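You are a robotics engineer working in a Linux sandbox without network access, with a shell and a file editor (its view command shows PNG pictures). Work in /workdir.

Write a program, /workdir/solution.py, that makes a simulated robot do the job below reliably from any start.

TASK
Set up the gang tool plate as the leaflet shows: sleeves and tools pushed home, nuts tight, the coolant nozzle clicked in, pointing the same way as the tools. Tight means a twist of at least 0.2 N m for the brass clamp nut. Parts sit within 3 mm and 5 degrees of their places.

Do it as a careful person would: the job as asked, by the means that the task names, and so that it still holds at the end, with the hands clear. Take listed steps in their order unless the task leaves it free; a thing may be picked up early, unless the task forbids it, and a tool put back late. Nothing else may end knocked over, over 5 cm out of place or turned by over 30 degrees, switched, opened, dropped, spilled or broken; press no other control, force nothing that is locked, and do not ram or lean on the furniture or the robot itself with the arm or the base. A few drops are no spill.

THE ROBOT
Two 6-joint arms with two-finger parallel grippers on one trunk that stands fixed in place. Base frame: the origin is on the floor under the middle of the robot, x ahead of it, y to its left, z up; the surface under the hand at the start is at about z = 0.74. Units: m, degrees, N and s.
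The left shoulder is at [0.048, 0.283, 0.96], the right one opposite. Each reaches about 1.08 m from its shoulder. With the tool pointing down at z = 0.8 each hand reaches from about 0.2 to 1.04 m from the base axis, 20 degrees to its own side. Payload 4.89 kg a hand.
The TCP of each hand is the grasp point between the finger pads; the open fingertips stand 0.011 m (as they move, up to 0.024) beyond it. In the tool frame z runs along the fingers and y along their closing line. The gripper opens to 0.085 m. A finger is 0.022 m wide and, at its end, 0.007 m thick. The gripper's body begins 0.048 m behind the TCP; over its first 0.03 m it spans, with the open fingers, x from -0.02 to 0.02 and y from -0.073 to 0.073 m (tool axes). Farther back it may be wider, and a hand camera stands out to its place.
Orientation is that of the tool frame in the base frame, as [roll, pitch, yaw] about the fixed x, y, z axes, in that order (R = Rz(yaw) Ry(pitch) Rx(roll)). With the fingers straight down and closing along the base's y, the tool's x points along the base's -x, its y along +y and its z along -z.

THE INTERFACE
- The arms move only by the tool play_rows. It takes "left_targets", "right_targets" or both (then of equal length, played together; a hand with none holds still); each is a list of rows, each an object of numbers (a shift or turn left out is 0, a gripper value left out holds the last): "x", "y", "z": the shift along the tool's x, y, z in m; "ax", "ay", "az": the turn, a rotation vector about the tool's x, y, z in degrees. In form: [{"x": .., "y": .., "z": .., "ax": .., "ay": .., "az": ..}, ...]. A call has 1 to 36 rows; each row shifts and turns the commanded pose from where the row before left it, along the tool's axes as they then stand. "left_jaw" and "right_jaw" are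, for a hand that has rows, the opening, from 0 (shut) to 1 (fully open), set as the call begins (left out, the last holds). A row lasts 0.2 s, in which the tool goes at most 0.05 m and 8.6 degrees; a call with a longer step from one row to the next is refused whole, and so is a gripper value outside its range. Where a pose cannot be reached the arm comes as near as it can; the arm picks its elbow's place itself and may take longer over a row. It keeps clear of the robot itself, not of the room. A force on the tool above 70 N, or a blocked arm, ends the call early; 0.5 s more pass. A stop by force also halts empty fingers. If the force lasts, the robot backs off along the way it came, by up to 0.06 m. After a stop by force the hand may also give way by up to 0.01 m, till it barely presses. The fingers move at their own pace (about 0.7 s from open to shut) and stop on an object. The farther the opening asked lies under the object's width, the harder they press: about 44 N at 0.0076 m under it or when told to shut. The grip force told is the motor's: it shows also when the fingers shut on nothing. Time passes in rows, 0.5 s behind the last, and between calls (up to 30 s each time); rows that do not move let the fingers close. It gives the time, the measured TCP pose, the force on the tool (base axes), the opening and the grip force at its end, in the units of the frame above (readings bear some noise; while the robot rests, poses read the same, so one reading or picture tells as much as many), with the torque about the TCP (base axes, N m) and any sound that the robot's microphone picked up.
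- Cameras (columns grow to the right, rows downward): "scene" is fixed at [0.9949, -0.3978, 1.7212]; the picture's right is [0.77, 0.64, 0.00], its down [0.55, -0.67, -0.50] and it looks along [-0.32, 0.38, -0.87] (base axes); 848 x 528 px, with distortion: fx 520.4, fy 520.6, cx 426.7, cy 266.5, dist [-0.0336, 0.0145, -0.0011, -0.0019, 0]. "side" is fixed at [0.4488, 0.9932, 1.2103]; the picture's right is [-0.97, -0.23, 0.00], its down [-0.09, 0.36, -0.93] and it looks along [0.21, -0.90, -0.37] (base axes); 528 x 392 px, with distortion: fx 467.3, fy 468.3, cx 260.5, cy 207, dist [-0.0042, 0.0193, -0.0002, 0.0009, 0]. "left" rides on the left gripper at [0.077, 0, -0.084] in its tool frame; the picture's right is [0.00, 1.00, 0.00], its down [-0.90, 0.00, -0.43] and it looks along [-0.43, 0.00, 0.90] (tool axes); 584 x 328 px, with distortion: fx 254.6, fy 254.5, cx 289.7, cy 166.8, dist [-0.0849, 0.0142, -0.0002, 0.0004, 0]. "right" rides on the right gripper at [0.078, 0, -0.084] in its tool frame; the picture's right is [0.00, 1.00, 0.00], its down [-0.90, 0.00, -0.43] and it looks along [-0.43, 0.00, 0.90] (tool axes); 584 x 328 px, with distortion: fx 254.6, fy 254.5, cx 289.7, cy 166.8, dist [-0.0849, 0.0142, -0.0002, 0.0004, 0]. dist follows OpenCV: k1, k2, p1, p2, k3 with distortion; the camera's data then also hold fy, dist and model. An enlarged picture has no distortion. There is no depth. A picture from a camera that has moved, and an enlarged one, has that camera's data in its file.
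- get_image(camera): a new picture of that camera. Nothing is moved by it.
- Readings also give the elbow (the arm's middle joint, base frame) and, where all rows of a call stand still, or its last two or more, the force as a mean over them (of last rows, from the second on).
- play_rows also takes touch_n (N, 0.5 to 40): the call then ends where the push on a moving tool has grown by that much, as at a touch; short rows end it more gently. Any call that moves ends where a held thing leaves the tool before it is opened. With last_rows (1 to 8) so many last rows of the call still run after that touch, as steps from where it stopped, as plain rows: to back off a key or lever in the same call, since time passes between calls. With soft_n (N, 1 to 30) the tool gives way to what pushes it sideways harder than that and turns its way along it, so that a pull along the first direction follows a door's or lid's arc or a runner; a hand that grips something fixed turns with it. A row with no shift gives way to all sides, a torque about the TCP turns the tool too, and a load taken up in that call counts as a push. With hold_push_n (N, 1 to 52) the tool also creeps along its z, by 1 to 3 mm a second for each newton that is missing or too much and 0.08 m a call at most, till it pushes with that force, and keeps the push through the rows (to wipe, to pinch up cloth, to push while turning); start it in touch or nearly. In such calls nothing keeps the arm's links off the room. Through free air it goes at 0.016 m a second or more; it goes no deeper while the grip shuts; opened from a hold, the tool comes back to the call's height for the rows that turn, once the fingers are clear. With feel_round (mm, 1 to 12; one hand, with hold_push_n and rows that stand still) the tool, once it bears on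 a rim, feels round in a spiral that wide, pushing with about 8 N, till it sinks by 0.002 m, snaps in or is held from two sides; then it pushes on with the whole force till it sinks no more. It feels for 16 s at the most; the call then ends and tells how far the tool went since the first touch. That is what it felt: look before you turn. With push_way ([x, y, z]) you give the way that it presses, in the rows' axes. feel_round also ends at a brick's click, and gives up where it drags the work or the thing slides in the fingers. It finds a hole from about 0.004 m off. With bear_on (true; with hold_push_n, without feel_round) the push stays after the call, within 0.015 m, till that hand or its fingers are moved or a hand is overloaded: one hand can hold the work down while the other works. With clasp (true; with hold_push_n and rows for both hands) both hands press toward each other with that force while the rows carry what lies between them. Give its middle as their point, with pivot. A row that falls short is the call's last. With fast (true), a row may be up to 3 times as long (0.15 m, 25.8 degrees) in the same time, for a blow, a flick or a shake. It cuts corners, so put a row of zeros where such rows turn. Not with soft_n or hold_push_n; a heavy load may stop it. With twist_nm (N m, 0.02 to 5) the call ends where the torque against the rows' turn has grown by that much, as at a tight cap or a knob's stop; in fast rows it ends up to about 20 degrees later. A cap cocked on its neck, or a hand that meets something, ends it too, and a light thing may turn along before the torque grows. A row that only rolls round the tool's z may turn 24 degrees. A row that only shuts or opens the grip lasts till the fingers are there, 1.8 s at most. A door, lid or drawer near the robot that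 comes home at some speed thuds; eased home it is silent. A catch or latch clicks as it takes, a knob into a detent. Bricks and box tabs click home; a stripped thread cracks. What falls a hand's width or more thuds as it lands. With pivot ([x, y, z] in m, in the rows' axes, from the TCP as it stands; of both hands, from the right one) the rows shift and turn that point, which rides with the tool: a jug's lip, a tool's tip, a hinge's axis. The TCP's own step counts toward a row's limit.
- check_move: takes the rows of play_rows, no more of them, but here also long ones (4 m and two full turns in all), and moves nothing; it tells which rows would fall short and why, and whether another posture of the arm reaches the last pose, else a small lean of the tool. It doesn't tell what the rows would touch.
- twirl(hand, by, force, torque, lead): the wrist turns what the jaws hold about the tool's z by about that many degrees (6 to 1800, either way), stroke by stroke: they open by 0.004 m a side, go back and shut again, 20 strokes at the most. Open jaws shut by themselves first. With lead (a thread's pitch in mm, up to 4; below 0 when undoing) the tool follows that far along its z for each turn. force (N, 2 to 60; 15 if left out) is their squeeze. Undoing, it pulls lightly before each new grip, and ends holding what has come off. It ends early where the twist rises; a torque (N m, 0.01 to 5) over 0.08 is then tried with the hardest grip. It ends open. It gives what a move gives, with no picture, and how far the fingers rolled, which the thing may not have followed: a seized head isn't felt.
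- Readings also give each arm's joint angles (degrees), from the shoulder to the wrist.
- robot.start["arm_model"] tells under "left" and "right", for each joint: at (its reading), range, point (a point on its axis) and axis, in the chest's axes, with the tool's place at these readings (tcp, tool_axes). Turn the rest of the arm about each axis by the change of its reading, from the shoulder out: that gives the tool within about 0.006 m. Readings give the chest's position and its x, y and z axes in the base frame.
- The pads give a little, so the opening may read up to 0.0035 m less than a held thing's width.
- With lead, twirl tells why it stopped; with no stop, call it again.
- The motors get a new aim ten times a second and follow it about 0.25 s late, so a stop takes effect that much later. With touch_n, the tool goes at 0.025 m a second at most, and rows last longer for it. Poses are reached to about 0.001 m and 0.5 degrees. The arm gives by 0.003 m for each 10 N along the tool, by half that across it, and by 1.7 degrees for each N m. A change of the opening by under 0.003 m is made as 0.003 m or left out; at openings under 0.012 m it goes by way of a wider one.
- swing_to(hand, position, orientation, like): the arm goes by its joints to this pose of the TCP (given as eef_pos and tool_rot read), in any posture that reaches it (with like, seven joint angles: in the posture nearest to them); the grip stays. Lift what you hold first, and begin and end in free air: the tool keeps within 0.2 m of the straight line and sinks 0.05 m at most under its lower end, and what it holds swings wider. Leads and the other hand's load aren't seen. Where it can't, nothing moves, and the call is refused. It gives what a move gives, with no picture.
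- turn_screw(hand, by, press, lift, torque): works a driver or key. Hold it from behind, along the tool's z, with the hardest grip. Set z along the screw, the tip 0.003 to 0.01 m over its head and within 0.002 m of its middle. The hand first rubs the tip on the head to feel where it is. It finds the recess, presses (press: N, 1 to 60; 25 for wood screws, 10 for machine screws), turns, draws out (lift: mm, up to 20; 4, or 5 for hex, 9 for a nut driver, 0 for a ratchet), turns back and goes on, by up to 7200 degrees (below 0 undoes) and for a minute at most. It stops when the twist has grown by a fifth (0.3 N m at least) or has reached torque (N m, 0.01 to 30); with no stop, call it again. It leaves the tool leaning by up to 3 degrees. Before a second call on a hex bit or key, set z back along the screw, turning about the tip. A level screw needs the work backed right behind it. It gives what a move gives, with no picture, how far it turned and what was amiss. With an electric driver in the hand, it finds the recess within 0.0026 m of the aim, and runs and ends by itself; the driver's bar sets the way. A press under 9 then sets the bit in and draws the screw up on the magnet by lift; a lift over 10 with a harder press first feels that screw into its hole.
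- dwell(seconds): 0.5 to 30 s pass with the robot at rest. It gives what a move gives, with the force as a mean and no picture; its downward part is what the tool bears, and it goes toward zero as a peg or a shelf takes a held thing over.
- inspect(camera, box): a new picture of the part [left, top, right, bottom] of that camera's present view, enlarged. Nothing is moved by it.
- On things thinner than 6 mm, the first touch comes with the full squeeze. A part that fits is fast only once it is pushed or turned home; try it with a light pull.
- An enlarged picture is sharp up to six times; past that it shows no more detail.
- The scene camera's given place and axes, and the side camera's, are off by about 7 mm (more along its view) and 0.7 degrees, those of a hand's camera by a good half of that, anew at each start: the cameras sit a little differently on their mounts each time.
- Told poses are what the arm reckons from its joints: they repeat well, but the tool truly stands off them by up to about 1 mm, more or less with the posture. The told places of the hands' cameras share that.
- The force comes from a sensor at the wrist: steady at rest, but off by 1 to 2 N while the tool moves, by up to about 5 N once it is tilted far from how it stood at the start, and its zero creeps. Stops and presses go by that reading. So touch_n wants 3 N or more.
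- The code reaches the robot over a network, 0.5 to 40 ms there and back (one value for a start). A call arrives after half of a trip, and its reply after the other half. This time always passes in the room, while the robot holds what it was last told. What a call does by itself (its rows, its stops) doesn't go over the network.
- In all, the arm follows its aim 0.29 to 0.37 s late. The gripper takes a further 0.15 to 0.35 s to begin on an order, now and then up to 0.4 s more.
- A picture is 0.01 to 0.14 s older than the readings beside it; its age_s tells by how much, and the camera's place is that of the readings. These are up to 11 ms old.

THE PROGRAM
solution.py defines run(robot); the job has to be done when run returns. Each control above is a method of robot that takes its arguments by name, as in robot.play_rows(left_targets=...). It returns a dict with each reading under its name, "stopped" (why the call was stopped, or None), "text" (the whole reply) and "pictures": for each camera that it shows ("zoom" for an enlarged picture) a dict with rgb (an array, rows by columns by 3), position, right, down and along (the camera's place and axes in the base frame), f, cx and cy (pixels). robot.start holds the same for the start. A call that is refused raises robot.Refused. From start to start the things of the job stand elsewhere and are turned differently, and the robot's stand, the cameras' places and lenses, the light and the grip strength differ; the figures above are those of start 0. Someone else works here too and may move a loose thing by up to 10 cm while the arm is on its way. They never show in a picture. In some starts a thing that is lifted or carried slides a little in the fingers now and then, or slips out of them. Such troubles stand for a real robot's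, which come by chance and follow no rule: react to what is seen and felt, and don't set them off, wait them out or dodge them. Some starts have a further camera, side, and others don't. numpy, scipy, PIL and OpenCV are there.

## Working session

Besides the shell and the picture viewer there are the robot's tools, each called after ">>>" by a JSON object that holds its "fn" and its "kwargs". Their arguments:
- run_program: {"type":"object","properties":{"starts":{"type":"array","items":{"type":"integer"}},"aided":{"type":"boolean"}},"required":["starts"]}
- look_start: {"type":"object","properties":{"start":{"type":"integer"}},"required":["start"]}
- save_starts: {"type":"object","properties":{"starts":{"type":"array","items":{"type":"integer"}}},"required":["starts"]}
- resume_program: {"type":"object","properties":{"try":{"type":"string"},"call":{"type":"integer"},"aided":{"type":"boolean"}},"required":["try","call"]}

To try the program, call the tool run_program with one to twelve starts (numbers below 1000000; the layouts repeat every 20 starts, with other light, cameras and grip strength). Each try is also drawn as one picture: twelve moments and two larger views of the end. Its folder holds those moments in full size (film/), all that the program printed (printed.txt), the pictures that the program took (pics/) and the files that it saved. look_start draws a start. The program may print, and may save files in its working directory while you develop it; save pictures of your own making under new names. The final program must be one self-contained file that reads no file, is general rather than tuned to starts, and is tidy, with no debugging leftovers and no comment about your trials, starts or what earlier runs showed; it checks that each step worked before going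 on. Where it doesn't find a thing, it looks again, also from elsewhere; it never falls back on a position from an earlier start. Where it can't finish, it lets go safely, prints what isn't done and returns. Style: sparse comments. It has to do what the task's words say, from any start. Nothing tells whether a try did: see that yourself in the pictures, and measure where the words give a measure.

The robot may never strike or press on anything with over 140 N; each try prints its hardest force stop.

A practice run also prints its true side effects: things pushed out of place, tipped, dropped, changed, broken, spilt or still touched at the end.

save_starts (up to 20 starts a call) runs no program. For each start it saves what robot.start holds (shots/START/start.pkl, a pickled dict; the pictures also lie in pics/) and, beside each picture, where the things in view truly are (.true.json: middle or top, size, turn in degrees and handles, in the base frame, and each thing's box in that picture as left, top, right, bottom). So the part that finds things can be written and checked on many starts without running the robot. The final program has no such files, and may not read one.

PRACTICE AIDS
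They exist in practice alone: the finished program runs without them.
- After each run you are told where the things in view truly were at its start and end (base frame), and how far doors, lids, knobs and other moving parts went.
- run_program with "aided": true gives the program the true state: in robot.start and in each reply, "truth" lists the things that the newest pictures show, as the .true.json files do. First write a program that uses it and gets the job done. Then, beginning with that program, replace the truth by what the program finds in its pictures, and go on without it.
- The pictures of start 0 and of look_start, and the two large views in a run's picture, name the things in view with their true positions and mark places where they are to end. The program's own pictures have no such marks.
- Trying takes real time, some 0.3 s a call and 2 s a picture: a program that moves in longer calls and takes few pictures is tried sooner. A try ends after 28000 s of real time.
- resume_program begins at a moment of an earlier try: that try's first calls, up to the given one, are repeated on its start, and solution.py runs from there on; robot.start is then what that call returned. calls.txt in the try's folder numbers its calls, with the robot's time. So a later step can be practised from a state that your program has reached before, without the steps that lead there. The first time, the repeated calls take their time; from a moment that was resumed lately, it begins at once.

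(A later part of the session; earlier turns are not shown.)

```bash
cd /workdir && wc -l src/*.py dev/*.py && cat mk.sh && cat src/a_geom.py
```

```text
   345 src/a_geom.py
   241 src/b_vision.py
   156 src/c_arm.py
    99 src/d_colour.py
   212 src/e_bench.py
   301 src/f_plan.py
   201 src/g_eyes.py
   397 src/h_job.py
    20 dev/base.py
    24 dev/dbg.py
    65 dev/ex.py
    54 dev/hook.py
    14 dev/m1.py
    32 dev/m2.py
    44 dev/m3.py
    30 dev/m4.py
    22 dev/m5.py
    12 dev/main_survey.py
    22 dev/maps.py
   112 dev/mf.py
   146 dev/mock.py
     8 dev/t1.py
    16 dev/t10.py
    19 dev/t11.py
    40 dev/t12.py
     9 dev/t13.py
    22 dev/t2.py
    12 dev/t3.py
    58 dev/t4.py
     8 dev/t5.py
    21 dev/t6.py
    16 dev/t7.py
    13 dev/t8.py
    12 dev/t9.py
    22 dev/tr.py
    35 dev/x0.py
  2860 total
#!/bin/bash
cd /workdir; cat src/[a-y]_*.py dev/hook.py > solution.py
[ -n "$1" ] && echo "RESUME='/workdir/runs/$1'" >> solution.py
python -m pyflakes solution.py 2>/dev/null | grep -v redefinition; python -c "import ast;ast.parse(open('solution.py').read())"; wc -l solution.py
"""Sets up the gang tool plate: holders, sleeves, tools, nuts, coolant nozzle."""
import collections
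import functools
import itertools

import cv2
import numpy as np
from scipy.spatial.transform import Rotation

MM = 1e-3
TABLE = 0.74
X, Y, Z = np.eye(3)


class Trouble(Exception):
    """A step did not work out."""


# ---------------------------------------------------------------- poses

def unit(v):
    return np.asarray(v, float) / (np.linalg.norm(v) + 1e-12)


def turn(axis, degrees):
    return cv2.Rodrigues(unit(axis) * np.radians(degrees))[0]


def pose(p=(0, 0, 0), R=None):
    T = np.eye(4)
    T[:3, 3] = p
    if R is not None:
        T[:3, :3] = R
    return T


def inv(T):
    return pose(-T[:3, :3].T @ T[:3, 3], T[:3, :3].T)


def apply(T, P):
    return np.asarray(P, float) @ T[:3, :3].T + T[:3, 3]


def shifted(T, d):
    return pose(T[:3, 3] + d, T[:3, :3])


def flat(x, y, yaw, z=TABLE):
    return pose((x, y, z), turn(Z, yaw))


def heading(v):
    return np.degrees(np.arctan2(v[1], v[0]))


def level(yaw):
    return np.array([np.cos(np.radians(yaw)), np.sin(np.radians(yaw)), 0.0])


def wrap(degrees):
    return (degrees + 180) % 360 - 180


def rotvec(R):
    return np.degrees(Rotation.from_matrix(R).as_rotvec())


def angle(a, b):
    return np.degrees(np.arccos(np.clip(unit(a) @ unit(b), -1, 1)))


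def swing(a, b):
    """The least rotation that takes direction a to b."""
    axis = np.cross(a, b)
    if np.linalg.norm(axis) < 1e-9:
        axis = np.cross(a, (0.3, 0.5, 0.8))
    return turn(axis, angle(a, b))


def down(yaw, lean=0.0):
    """Fingers down, camera side towards yaw; lean tips the fingers towards that side."""
    return turn(Z, yaw) @ np.diag([1.0, -1.0, -1.0]) @ turn(Y, lean)


def apart(A, B):
    return np.linalg.norm(A[:2, 3] - B[:2, 3])


# ---------------------------------------------------------------- shapes (given in mm, kept in m)

class Shape:
    """Boxes and cylinders with the edges that a camera can see of them."""

    def __init__(self):
        self.edges = np.zeros((0, 13))      # point, tangent, two face normals, rounding
        self.sides = []                     # cylinder walls, outlined anew for each view
        self.solids = []                    # (frame, half sizes, is round)

    def edge(self, P, T, n1, n2, rounding):
        columns = [np.broadcast_to(v, np.shape(P)) for v in (np.asarray(P) * MM, T, n1, n2)]
        self.edges = np.vstack([self.edges, np.hstack(columns + [np.full((len(P), 1), rounding * MM)])])
        return self

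    def line(self, a, b, n1, n2, rounding=0.0, step=2.0):
        a, b = np.array(a, float), np.array(b, float)
        n = max(2, int(np.linalg.norm(b - a) / step))
        return self.edge(a + np.outer((np.arange(n) + 0.5) / n, b - a), unit(b - a), n1, n2, rounding)

    def rim(self, centre, normal, diameter, rounding=0.0, hole=False):
        R = swing(Z, normal)
        t = np.linspace(0, 2 * np.pi, 48 if hole else int(np.clip(2 * diameter, 12, 48)), endpoint=False)
        out = np.outer(np.cos(t), R[:, 0]) + np.outer(np.sin(t), R[:, 1])
        return self.edge(centre + out * diameter / 2, np.cross(R[:, 2], out), -out if hole else out,
                         R[:, 2], rounding)

    def box(self, centre, size, rounding=None, step=2.0):
        c, h, E = np.array(centre, float), np.array(size, float) / 2, np.eye(3)
        self.solids.append((pose(c * MM), h * MM, False))
        if rounding is not None:
            for i, a, b in itertools.product(range(3), (-1, 1), (-1, 1)):
                n1, n2 = a * E[(i + 1) % 3], b * E[(i + 2) % 3]
                mid, half = c + h * (n1 + n2), E[i] * (h[i] - 1.5)
                self.line(mid - half, mid + half, n1, n2, rounding, step)
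        return self

    def rod(self, a, b, diameter, rims=(None, None), end_diameter=None, outline=True):
        a, b = np.array(a, float), np.array(b, float)
        d2, length = end_diameter or diameter, np.linalg.norm(b - a)
        r = (diameter + d2) / 4
        self.solids.append((pose((a + b) / 2 * MM, swing(Z, b - a)), np.array([r, r, length / 2]) * MM, True))
        if outline:
            self.sides.append((a * MM, b * MM, diameter / 2 * MM, d2 / 2 * MM))
        for centre, normal, d, rounding in ((a, a - b, diameter, rims[0]), (b, b - a, d2, rims[1])):
            if rounding is not None:
                self.rim(centre, unit(normal), d, rounding)
        return self

    def add(self, other, T, edges=True):
        self.solids += [(T @ F, h, is_round) for F, h, is_round in other.solids]
        if edges:
            E = other.edges.copy()
            E[:, :12] = (E[:, :12].reshape(-1, 3) @ T[:3, :3].T).reshape(-1, 12)
            E[:, :3] += T[:3, 3]
            self.edges = np.vstack([self.edges, E])
            self.sides += [(apply(T, a), apply(T, b), r1, r2) for a, b, r1, r2 in other.sides]
        return self

    def hides(self, eye, P, grow=0.0):
        hidden = np.zeros(len(P), bool)
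        for F, half, is_round in self.solids:
            o, d = (eye - F[:3, 3]) @ F[:3, :3], (P - eye) @ F[:3, :3] + 1e-12
            h = half + grow
            t1, t2 = (-h - o) / d, (h - o) / d
            near, far = np.minimum(t1, t2).max(1), np.maximum(t1, t2).min(1)
            if is_round:
                a, b = (d[:, :2] ** 2).sum(1), d[:, :2] @ o[:2]
                root = np.sqrt(np.maximum(b * b - a * (o[:2] @ o[:2] - h[0] ** 2), 0))
                near, far = np.maximum(near, (-b - root) / a), np.minimum(far, (-b + root) / a)
            hidden |= (near < far) & (near < 1) & (far > 0)
        return hidden

    def visible(self, eye):
        """Edge points seen from eye, their tangents, and which of them lie on the outline."""
        P, T, n1, n2, rounding = np.split(self.edges, [3, 6, 9, 12], axis=1)
        d1, d2 = ((eye - P) * n1).sum(1, keepdims=True), ((eye - P) * n2).sum(1, keepdims=True)
        crease = (d1 > 0) & (d2 > 0)
        m = np.where(crease, n1 + n2, abs(d2) * n1 + abs(d1) * n2)
        P = P + rounding * (m / (np.linalg.norm(m, axis=1, keepdims=True) + 1e-12) - n1 - n2)
        front = ((d1 > 0) | (d2 > 0))[:, 0]
        P, T, outline = [P[front]], [T[front]], [~crease[front, 0]]
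        for a, b, r1, r2 in self.sides:
            axis, length = unit(b - a), np.linalg.norm(b - a)
            w = eye - a - axis * ((eye - a) @ axis)
            k = r1 / (np.linalg.norm(w) + 1e-9)
            if k < 0.7:
                n = max(3, int(length / 0.0013))
                s = np.linspace(0.0015 / length, 1 - 0.0015 / length, n)[:, None]
                for side in (-1, 1):
                    out = unit(w) * k + side * np.cross(axis, unit(w)) * np.sqrt(1 - k * k)
                    run = b - a + out * (r2 - r1)
                    P.append(a + out * r1 + s * run)
                    T.append(np.tile(unit(run), (n, 1)))
                    outline.append(np.ones(n, bool))
        P, T, outline = np.vstack(P), np.vstack(T), np.concatenate(outline)
        seen = ~self.hides(eye, P, -0.0006)
        return P[seen], T[seen], outline[seen]

    def distance(self, P):
        best = np.full(len(P), 1.0)
        for F, half, is_round in self.solids:
            q = abs((P - F[:3, 3]) @ F[:3, :3])
            if is_round:
                q = np.stack([np.hypot(q[:, 0], q[:, 1]) - half[0], q[:, 2] - half[2]], 1)
            else:
                q = q - half
            best = np.minimum(best, np.linalg.norm(np.maximum(q, 0), axis=1) + np.minimum(q.max(1), 0))
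        return best

    def corners(self):
        """For each solid, points whose hull encloses it."""
        ring = np.array([level(a) * 1.04 + s * Z for a in range(0, 360, 30) for s in (-1, 1)])
        cube = np.array(list(itertools.product((-1, 1), repeat=3)))
        return [apply(F, (ring if is_round else cube) * half) for F, half, is_round in self.solids]

    def hull(self):
        return np.vstack(self.corners())

    def points(self, step=0.007):
        """Points all over the surface."""
        cloud = []
        for F, half, is_round in self.solids:
            axes = [np.linspace(-1, 1, int(np.ceil(2 * h / step)) + 1) for h in half]
            G = np.stack(np.meshgrid(*axes), -1).reshape(-1, 3)
            G = G[abs(G).max(1) > 0.999]
            if is_round:
                G[:, :2] *= (abs(G[:, :2]).max(1) / (np.linalg.norm(G[:, :2], axis=1) + 1e-9))[:, None]
            cloud.append(apply(F, G * half))
        return np.vstack(cloud)


# Plate: x runs from T1 to the nozzle's port, the tools point along -y.
STUDS = [(-103 + 66 * i, -9) for i in range(4)]
PORT = (135, 12, 16)
PLATE = Shape().box((0, 0, 8), (310, 70, 16), 1.1, step=3).rim(PORT, Z, 8.4, 0.4, hole=True)
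for _x, _y in STUDS:
    PLATE.rod((_x, _y, 16), (_x, _y, 69.5), 5.8).rim((_x, _y, 70.5), Z, 3.9).rod((_x, 11, 16), (_x, 11, 25), 5.8)

STUD_HOLE = (14, -9)
BORE = (-7, -20, 22)
HOLDER = Shape().box((0, 0, 20), (46, 40, 40), 0.8)
HOLDER.rim((*STUD_HOLE, 40), Z, 7.0, 0.5, hole=True).rim((*STUD_HOLE, 0), -Z, 7.0, 0.5, hole=True)
HOLDER.rim((14, 11, 0), -Z, 7.0, 0.5, hole=True)
HOLDER.rim(BORE, -Y, 16.2, 0.5, hole=True).rim((-7, 20, 22), Y, 16.2, 0.5, hole=True)

# Sleeves and tools: the origin is at the shoulder, z is the way that they are pushed in.
SLEEVE = Shape().rod((0, 0, -12), (0, 0, 0), 24, (1.0, 1.0)).rod((0, 0, 0), (0, 0, 34), 15.8, (None, 1.2))
SLEEVE.rim((0, 0, -12), -Z, 10.0, 0.4, hole=True)


def tool_shape(*working_end):
    shape = Shape().rod((0, 0, -14), (0, 0, 0), 20, (1.0, 1.0)).rod((0, 0, 0), (0, 0, 30), 9.9, (None, 1.2))
    for start, end, d1, d2 in working_end:
        shape.rod((0, 0, -start), (0, 0, -end), d1, end_diameter=d2)
    return shape


TOOLS = {
    "red": tool_shape((14, 42, 8, 8), (42, 50, 14, 14)),
    "yellow": tool_shape((14, 36, 8, 8), (36, 42, 8, 3), (42, 47, 3, 3)),
    "blue": tool_shape((14, 67, 8, 8)),
    "green": tool_shape((14, 36, 8, 8), (36, 41, 15, 15), (41, 49, 15, 2)),
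}
LEAFLET_ORDER = ("red", "yellow", "blue", "green")

NUT = Shape().rod((0, 0, 5), (0, 0, 16), 24.8, (0.6, 1.0)).rod((0, 0, 0), (0, 0, 5), 14, (0.6, None))
NUT.rim((0, 0, 16), Z, 6.4, 0.8, hole=True).rim((0, 0, 0), -Z, 6.4, 0.8, hole=True)

# Nozzle: the origin is under the brass body, z is up the body, the jet points along x.
NOZZLE = Shape().rod((0, 0, 0), (0, 0, 30), 20, (0.6, 1.5)).rod((0, 0, 0), (0, 0, -9), 7.9, (None, 1.2))
NOZZLE.rod((0, 0, 30), (0, 0, 46), 9.6).rod((34, 0, 77.2), (49.2, 0, 74.6), 12.2, (None, 0.3), 4)
for _a, _b in (((0, 46), (3.5, 65)), ((3.5, 65), (13.5, 76)), ((13.5, 76), (34, 78))):
    NOZZLE.rod((_a[0], 0, _a[1]), (_b[0], 0, _b[1]), 13, outline=False)

SHAPES = {"plate": PLATE, "holder": HOLDER, "sleeve": SLEEVE, "nut": NUT, "nozzle": NOZZLE, **TOOLS}
CLOUDS = {kind: shape.points(0.005) for kind, shape in SHAPES.items()}

# Easel: the origin is the middle of the leaflet's lower edge, x points behind it.
LEAFLET = Shape().box((75, 0, 148.5), (150, 426, 297))
for _a, _b, _n in (((213, 0), (213, 297), Y), ((-213, 0), (-213, 297), -Y),
                   ((-213, 0), (213, 0), -Z), ((-213, 297), (213, 297), Z)):
    LEAFLET.line((0, *_a), (0, *_b), -X, _n, step=6)
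EASEL = Shape().add(LEAFLET, pose(R=turn(Y, 26)))


def seat(kind, station=0, holder=None):
    """Where a part ends up, in the plate's frame; holder is where that station's holder sits."""
    if kind == "nozzle":
        return pose(np.array(PORT) * MM, turn(Z, -90))
    x, y = STUDS[station]
    if kind == "nut":
        return pose(np.array([x, y, 56]) * MM)
    if holder is None or kind == "holder":
        holder = pose(np.array([x - STUD_HOLE[0], y - STUD_HOLE[1], 16]) * MM)
    if kind == "holder":
        return holder
    sleeve = holder @ pose(np.array(BORE) * MM, turn(X, -90) @ turn(Z, 90))
    return sleeve if kind == "sleeve" else sleeve @ pose((0, 0, -0.012))


def lying(height, dip=0.0):
    return pose((0, 0, height), turn(Y, 90 + dip))


# The ways in which a part can lie on a level support, the usual one first.
RESTS = {
    "holder": [pose((0, 0, h), R) @ pose((0, 0, -0.02)) for R, h in (
        (np.eye(3), 0.02), (turn(X, 90), 0.02), (turn(X, -90), 0.02),
        (turn(Y, 90), 0.023), (turn(Y, -90), 0.023), (turn(Y, 180), 0.02))],
    "nut": [pose(), lying(0.0124), pose((0, 0, 0.016), turn(Y, 180))],
    "sleeve": [lying(0.0119, 6.9), pose((0, 0, 0.012)), pose((0, 0, 0.034), turn(Y, 180))],
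    "nozzle": [lying(0.01) @ pose(R=turn(Z, roll)) for roll in (82, -82)],
    **{colour: [lying(0.01)] for colour in TOOLS},
}
CRADLE = lying(0.03)
BOARD = 0.01


# ---------------------------------------------------------------- the hand's shape

OPEN = 0.085


def fingertip(width):
    """How far the fingertips stand beyond the TCP at this opening."""
    return 0.011 + np.sqrt(0.0575 ** 2 - (width / 2 - 0.0055) ** 2) - 0.044


def finger_shape(width):
    w, tip = width / MM / 2, fingertip(width) / MM
    shape = Shape()
    for s in (-1, 1):
        shape.box((0, s * (w + 3.5), tip - 20), (22, 7, 36)).box((0, s * (w + 3.5), tip - 2), (15, 7, 4))
        shape.box((0, s * (w + 10), tip - 23), (16, 7, 34))
        shape.box((0, s * (w + 17), tip - 49), (28, 34, 22))
    return shape


def hand_shape(width):
    shape = finger_shape(width).box((0, 0, -66), (40, 146, 36)).box((-45, 0, -106), (26, 40, 50))
    return shape.rod((0, 0, -78), (0, 0, -200), 86).box((80, 0, -102), (44, 34, 44))


def pad_shape(width):
    """The finger pads' edges, for finding the camera's place on the hand."""
    w, tip = width / MM / 2, fingertip(width) / MM
    shape = Shape()
    for s in (-1, 1):
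        y0, y1 = s * w, s * (w + 6.6)
        shape.line((-11, y0, tip - 7), (-11, y0, tip - 34), -X, -s * Y, step=1)
        shape.line((-5, y0, tip), (5, y0, tip), Z, -s * Y, step=1)
        shape.line((11, y1, tip - 7), (11, y1, tip - 30), X, s * Y, step=1)
        shape.line((11, y0 + s, tip), (11, y1 - s, tip), X, Z, 5.0, step=0.5)
        shape.line((11, y0 + 2.5 * s, tip - 37.5), (11, y1 - s, tip - 37.5), X, -Z, step=0.4)
    return shape
```

```bash
cd /workdir && cat src/h_job.py
```

```text
# ---------------------------------------------------------------- handling

NUT_TORQUE = 0.35
THREAD_PITCH = 1.0
PATIENCE = 9


class Job(Eyes):
    def __init__(self, robot):
        super().__init__(robot)
        self.done = []
        self.failures = collections.Counter()
        self.luck = np.random.default_rng(0)

    def close_on(self, arm, kind, hold, T):
        """Shuts the fingers on a part that the tool's pose T would hold just as planned."""
        arm.grip(0)
        shift = difference(inv(arm.pose) @ T @ hold.G, hold.G) * (1, 0, 1, 0, 1, 0)
        arm.kind, arm.hold = kind, hold._replace(G=nudged(hold.G, shift))
        LOG("closed", kind, arm.width, shift)
        if not arm.holding:
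            arm.grip(max(arm.width, hold.width) + 0.006)
            arm.kind = arm.hold = None
            raise Trouble(f"the fingers didn't close on the {kind}")

    def let_go(self, arm):
        arm.grip(arm.hold.width + 0.008)
        arm.kind = arm.hold = None
        self.back_off(arm)

    def back_off(self, arm):
        arm.resync()
        arm.move(backed(arm.aim, 0.03), speed=0.01)
        arm.move(backed(arm.aim, STANDOFF - 0.03))

    def reach_in(self, arm, T, start, past=0.0):
        """Moves the open hand along its axis onto T, by touch."""
        arm.settle(np.zeros(3), backed(T, start)[:3, 3], T[:3, 2], 0.0004)
        error = arm.aim @ inv(arm.pose)
        stopped = arm.move(backed(error @ T, 0.004), speed=0.005, touch_n=6)
        stopped = stopped or arm.move(backed(error @ T, -past), speed=0.001, touch_n=4)
        short = (T[:3, 3] - arm.pose[:3, 3]) @ T[:3, 2]
        LOG("reach_in", short, stopped)
        if short > 0.0035:
            raise Trouble("the fingers met something on their way in")
        if past and not stopped:
            arm.move(error @ T)

    def fetch(self, pick):
        arm, part, H = pick.arm, pick.part, inv(pick.part.T) @ pick.T
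        self.travel(arm, backed(pick.T, STANDOFF), max(pick.opening, 0.05))
        part = self.identify(arm, [part.kind], apply(part.T, np.array(PATCHES[part.kind][1]) * MM), part)
        if part is None:
            self.bench.loose.remove(pick.part)
        self.scan(arm)
        if part not in self.bench.loose:
            raise Moved(f"the {pick.part.kind} isn't where it was")
        change = difference(part.T @ H, pick.T)
        if np.linalg.norm(change[:3]) > 0.007 or np.linalg.norm(change[3:]) > 0.12 or part.cradled != pick.part.cradled:
            raise Moved(f"the {part.kind} lies differently")
        T, hull = part.T @ H, apply(part.T, part.shape.hull())
        start = (hull[:, 2].max() + 0.004 - apply(T, empty_hand(pick.hold.width).ends)[:, 2].min()) / -T[2, 2]
        arm.move(backed(T, start), speed=0.02, jaw=pick.opening)
        arm.grip(pick.opening)
        view, screen = arm.view(hull), self.bench.screen(part.T[:3, 3], part)
        seen_at, score = fit([view], part.shape, part.T, part.slack, reach=0.002, screen=screen)
        LOG("near", part.kind, score, difference(seen_at, part.T), view=view, T=seen_at)
        if score < 0.4:
            self.back_off(arm)
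            raise Moved(f"the {part.kind} has moved")
        part.T = seen_at
        T = part.T @ H
        arm.move(backed(T, start))
        self.reach_in(arm, T, start, 0.002 if part.cradled else 0.0)
        self.close_on(arm, part.kind, pick.hold, T)
        self.bench.loose.remove(part)
        arm.shift(0.015 * Z, speed=0.005)

    def lay(self, laying):
        arm, place = laying.arm, laying.T @ laying.hold.G
        self.travel(arm, lifted(place @ inv(arm.hold.G), self.hand(arm)))
        self.look(arm, [place[:3, 3]])
        T = place @ inv(arm.hold.G)
        if arm.move(shifted(T, 0.006 * Z), touch_n=6) and arm.holding:
            raise Trouble(f"something is in the way of laying the {arm.kind} down")
        arm.shift(-0.01 * Z, speed=0.001, touch_n=3.5)
        self.bench.loose.append(laying.part)
        self.let_go(arm)

    def relocate(self, pick, laying):
        self.fetch(pick)
        self.lay(laying)

    def put_away(self, arm):
        """Lays down whatever the hand holds, or lowers it to the table as it hangs."""
        part = Part(arm.kind, arm.held)
        for options, _ in self.planner.layings(part, [(0, arm, arm.hold)]):
            if options:
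                try:
                    return self.lay(options[0][2])
                except Trouble:
                    break
        if arm.holding:
            for at in itertools.islice(self.planner.spots(part), 30):
                T = lifted(shifted(arm.aim, (at - part.middle) * (1, 1, 0)), self.hand(arm))
                if arm.reaches(T):
                    self.travel(arm, T)
                    break
            arm.shift(-0.15 * Z, speed=0.003, touch_n=4)
        self.let_go(arm)

    def move_plate(self, steps):
        bench = self.bench
        pick, path, blockers = self.planner.plate_move(steps)
        LOG("plate_move", pick.arm.name, path[-1], [part.kind for part in blockers])
        if blockers:
            for part in blockers:
                if part in bench.loose:
                    self.relocate(*self.planner.detour(part, None, path[::4] + path[-1:]))
            raise Moved("the plate's way has been cleared")
        arm, before = pick.arm, bench.plate
        self.travel(arm, backed(pick.T, STANDOFF), pick.opening)
        if not self.watch_plate(self.scan(arm)):
            self.seek_plate(arm)
        if apart(before, bench.plate) > 0.007 or self.missing():
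            raise Moved("things have changed around the plate")
        T = bench.plate @ inv(pick.hold.G)
        arm.move(backed(T, 0.06))
        self.reach_in(arm, T, 0.06)
        self.close_on(arm, "plate", pick.hold, T)
        rise = (0.011 + 0.001 * sum(kind == "holder" for kind, _ in bench.mounted)) * Z
        stopped = arm.shift(rise, speed=0.004) or arm.play([shifted(P @ inv(arm.hold.G), rise) for P in path], touch_n=12)
        if arm.holding:
            arm.shift(-rise, speed=0.002, touch_n=20)
        bench.plate = flat(*arm.held[:2, 3], heading(arm.held[:3, 0]))
        LOG("carried", stopped, bench.plate)
        arm.grip(pick.opening)
        arm.kind = arm.hold = None
        self.back_off(arm)
        if not self.watch_plate(arm.view(), 0.015, 4):
            self.seek_plate(arm)

    def bring(self, step):
        """Fetches a part for the step; None if a part first had to be laid somewhere else."""
        parts = [part for part in self.bench.loose if part.kind == step[0]]
        whim = min(self.failures[step], 3)
        pick = cheapest((pick.cost + apart(part.T, self.bench.plate) + whim * self.luck.random(), pick)
                        for part in parts for pick in self.planner.direct(step, part))
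        if pick is not None:
            LOG("pick", step, pick[1].arm.name, pick[1].cost)
            self.fetch(pick[1])
            return pick[1].arm
        for part in parts:
            for thing, aim in [(blocker, None) for blocker in self.planner.blockers(step, part)] + [(part, step)]:
                try:
                    detour = self.planner.detour(thing, aim)
                except Trouble:
                    continue
                LOG("detour", step, thing.kind, detour[0].arm.name, detour[1].part.T)
                return self.relocate(*detour)
        raise Trouble(f"there is no way to get at a {step[0]}")

    def before_seat(self, arm, step):
        seated = self.planner.seating(arm, arm.hold, step)
        if seated is None:
            raise Trouble(f"the {step[0]} can't be seated as it is held")
        return shifted(seated[1], run_up(step[0], self.bench.seat(*step)))

    def to_go(self, arm, step):
        """The way in, and how far the held part still has to go along it."""
        goal, (sign, _, _) = self.bench.seat(*step), ENTRIES[step[0]]
        return sign * goal[:3, 2], (goal[:3, 3] - arm.held[:3, 3]) @ goal[:3, 2] * sign

    def enter(self, arm, step):
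        """Takes the held part to its seat and starts it in."""
        (kind, _), bench = step, self.bench
        _, length, tip = ENTRIES[kind]
        length, tip = length * MM, np.array(tip) * MM
        for attempt in range(4):
            self.travel(arm, lifted(self.before_seat(arm, step), self.hand(arm)))
            if not self.watch_plate(self.look(arm, ring(bench.seat(*step)[:3, 3], 0.08))):
                self.seek_plate(arm)
                continue
            if arm.move(self.before_seat(arm, step), speed=0.005, touch_n=8):
                continue
            goal = bench.seat(*step)
            mouth = apply(goal, tip) + run_up(kind, goal)
            if not self.watch_plate(self.look(arm, ring(mouth, 0.045)), 0.002, 0):
                continue
            arm.move(self.before_seat(arm, step), speed=0.004)
            goal, way = bench.seat(*step), self.to_go(arm, step)[0]
            arm.settle(apply(arm.hold.G, tip), apply(goal, tip) - (length + 0.003) * way, way)
            arm.shift(0.0105 * way, speed=0.001, touch_n=4)
            LOG("entered", step, inv(goal) @ arm.held, arm.force)
            if self.to_go(arm, step)[1] > length - 0.0035 and arm.holding:
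                arm.play([arm.aim], hold_push_n=8, feel_round=4, push_way=(way @ arm.aim[:3, :3]).round(4).tolist())
                LOG("felt", step, inv(goal) @ arm.held, arm.force, self.rig.last["text"][-400:])
            if self.to_go(arm, step)[1] < length - 0.0035 and arm.holding:
                return
            arm.shift(-0.008 * way, speed=0.004)
        raise Trouble(f"the {kind} doesn't go in")

    def push_home(self, arm, step):
        kind, clicked = step[0], False
        for force in (6, 10, 16, 24, 34, 45):
            way, left = self.to_go(arm, step)
            arm.shift((max(left, 0) + 0.002 + 0.0003 * force) * way, speed=0.002, touch_n=force)
            arm.resync()
            clicked = clicked or any(word in self.rig.last["text"] for word in ("snap", "click"))
            left = self.to_go(arm, step)[1]
            LOG("push", step, force, inv(self.bench.seat(*step)) @ arm.held, arm.force, clicked)
            if not arm.holding or clicked or (kind != "nozzle" and left < 0.001 and force >= 10):
                break
            if kind == "holder" and left > 0.005:
                self.wiggle(arm, step)
        return clicked

    def wiggle(self, arm, step):
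        """Turns a holder to and fro about its stud till it finds the dowel."""
        stud = apply(inv(arm.pose) @ arm.held, np.array((*STUD_HOLE, 0)) * MM)
        centre = pose(apply(arm.aim, stud))
        start = shifted(arm.aim, -0.002 * Z)
        arm.move(*[centre @ pose(R=turn(Z, a)) @ inv(centre) @ start for a in (3, -3, 0)], spin=1.0)

    def stays_in(self, arm, step):
        """Whether the held part withstands a light pull."""
        way, left = self.to_go(arm, step)
        pulled = arm.shift(-0.006 * way, speed=0.001, touch_n=max(4.0, 5 - arm.force @ way))
        held = bool(pulled) and arm.holding and self.to_go(arm, step)[1] < left + 0.0025
        LOG("pull", pulled, inv(self.bench.seat(*step)) @ arm.held, arm.force)
        return held

    def tighten(self, arm, step):
        """Runs the nut down its stud; tells whether it came tight on the holder."""
        bench, hold = self.bench, holds(resting("nut", RESTS["nut"][0], (0, 0), 0))[0]
        bench.mounted[step] = inv(bench.plate) @ arm.held
        arm.kind = arm.hold = None
        for _ in range(8):
            if arm.pose[2, 2] > -0.9996 or arm.width > 0.03:
                arm.grip(0.038)
                goal = bench.seat(*step)
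                height = max(0.0, (bench.plate @ bench.mounted[step])[2, 3] - goal[2, 3] - 0.001)
                R = down(heading(arm.aim[:3, 0]))
                T = pose(goal[:3, 3] + height * Z, R @ hold.G[:3, :3]) @ inv(hold.G)
                arm.move(shifted(T, 0.002 * Z), T, speed=0.002)
                arm.settle(np.zeros(3), T[:3, 3], -Z)
            text = self.rig.call("twirl", hand=arm.name, by=720, force=15, torque=NUT_TORQUE, lead=THREAD_PITCH)["text"]
            arm.resync()
            view = arm.view(ring(bench.seat(*step)[:3, 3], 0.05))
            self.watch_plate(view, 0.002, 0)
            T = self.measure(view, step)
            LOG("twirl", text[text.index("chest axes") + 70:], arm.pose)
            if T is None:
                break
            bench.mounted[step] = T
            if "rose to the torque" in text:
                if T[2, 3] - seat(*step)[2, 3] < 0.0015:
                    self.back_off(arm)
                    return True
                self.rig.call("twirl", hand=arm.name, by=-240, force=30, lead=-THREAD_PITCH)
                arm.resync()
        arm.grip(0.038)
        self.back_off(arm)
        return False

    def regrip(self, step):
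        """Takes hold again of a part that is on the plate but not home."""
        bench = self.bench
        on_plate = bench.mounted.pop(step)
        grips = self.planner.seatable(step, None, self.rig.arms)
        part = Part(step[0], bench.plate @ on_plate)
        if step[0] == "sleeve" or step[0] in TOOLS:
            part.T[:3, :3] = bench.seat(*step)[:3, :3]
        pick = first_grasp(part, grips, bench.cloud(near=part.middle))[0]
        bench.mounted[step] = on_plate
        if pick is None:
            raise Trouble(f"there is no room to take hold of the {step[0]}")
        arm, H = pick.arm, inv(bench.plate) @ pick.T
        self.travel(arm, backed(pick.T, STANDOFF), pick.opening)
        if not self.watch_plate(arm.view(ring(part.middle, 0.07))):
            self.seek_plate(arm)
            raise Moved("the plate has moved")
        arm.move(backed(bench.plate @ H, 0.04))
        self.reach_in(arm, bench.plate @ H, 0.04)
        self.close_on(arm, step[0], pick.hold, bench.plate @ H)
        del bench.mounted[step]
        if step[0] == "nozzle":
            goal = bench.seat(*step)
            arm.move(pose(arm.held[:3, 3], goal[:3, :3]) @ inv(arm.hold.G), speed=0.002, spin=2)
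        return arm

    def is_home(self, step):
        kind, T = step[0], self.bench.mounted[step]
        goal = seat(*step, None if kind == "holder" else self.bench.mounted.get(("holder", step[1])))
        error = inv(goal) @ T
        return abs(error[2, 3]) < 0.0018 and (kind not in ("holder", "nozzle") or angle(error[:3, 0], X) < 3.5)

    def check(self, arm, steps):
        """Measures parts on the plate from where the hand is; tells whether they are all home."""
        bench = self.bench
        view = arm.view(np.vstack([ring(bench.seat(*step)[:3, 3], 0.06) for step in steps]))
        if not self.watch_plate(view, 0.008, 2):
            self.seek_plate(arm)
            raise Moved("the plate has moved")
        for step in steps:
            T = self.measure(view, step)
            if T is None:
                del bench.mounted[step]
            else:
                bench.mounted[step] = T
            if step in self.done and (T is None or not self.is_home(step)):
                self.done.remove(step)
        return all(step in bench.mounted and self.is_home(step) for step in steps)

    def work(self, step):
        bench, steps = self.bench, [s for s in STEPS if s not in self.done]
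        if bench.plate is None or (step not in bench.mounted and all(part.kind != step[0] for part in bench.loose)):
            self.survey()
            if bench.plate is None or all(part.kind != step[0] for part in bench.loose):
                raise Trouble(f"the {step[0]} or the plate is not to be seen")
        if not self.planner.workable(bench.plate, steps, 1.6 + 0.4 * len(bench.mounted), self.rig.arms):
            self.move_plate(steps)
            raise Moved("the plate has been moved to where there is room")
        if step in bench.mounted:
            arm = self.regrip(step)
        else:
            arm = self.bring(step)
            if arm is None:
                raise Moved("a part has been laid somewhere else")
            self.enter(arm, step)
        if step[0] == "nut":
            arm.shift(-(self.to_go(arm, step)[1] + 0.001) * Z, speed=0.001, touch_n=4)
            fast = self.tighten(arm, step)
        else:
            clicked = self.push_home(arm, step)
            fast = step[0] != "nozzle" or clicked or self.stays_in(arm, step)
            goal = bench.seat(*step)
            way, left = self.to_go(arm, step)
            bench.mounted[step] = inv(bench.plate) @ shifted(goal, -max(left, 0) * way)
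            self.let_go(arm)
        if not (self.check(arm, [step]) and fast):
            raise Trouble(f"the {step[0]} isn't home")
        self.done.append(step)

    def recover(self):
        """Frees the hands and looks at the place where things went wrong."""
        for arm in self.rig.arms:
            if arm.holding:
                self.put_away(arm)
            elif arm.aim[2, 3] < 1.03:
                if arm.hold is not None:
                    arm.grip(arm.hold.width + 0.008)
                arm.kind = arm.hold = None
                if apply(arm.pose, self.hand(arm).ends)[:, 2].min() < TABLE + CLEAR - 0.01:
                    self.back_off(arm)
                x, y, _ = arm.aim[:3, 3]
                T = pose((np.clip(x - 0.06, 0.45, 0.74), y, 1.04), down(180))
                if arm.reaches(T):
                    self.travel(arm, T, OPEN)
                    self.scan(arm)

    def attempt(self, step, action):
        try:
            action(step)
        except Moved as news:
            LOG("moved", step, news)
            self.failures[step] += 0.3
        except Trouble as trouble:
            LOG("trouble", step, trouble)
            self.failures[step] += 1
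            for _ in range(3):
                try:
                    self.recover()
                    if self.failures[step] % 3 >= 2:
                        self.survey()
                    break
                except Trouble as trouble:
                    LOG("recovery", trouble)

    def run(self):
        for arm in self.rig.arms:
            self.calibrate(arm)
        while len(self.done) < len(STEPS):
            step = next(step for step in STEPS if step not in self.done)
            if self.failures[step] >= PATIENCE:
                break
            self.attempt(step, self.work)
        for arm in self.rig.arms:
            self.park(arm)
        undone = [f"{kind} {station + 1}" for kind, station in STEPS if (kind, station) not in self.done]
        print("Not done: " + ", ".join(undone) if undone else "The gang tool plate is set up.")


def run(robot):
    Job(robot).run()
```

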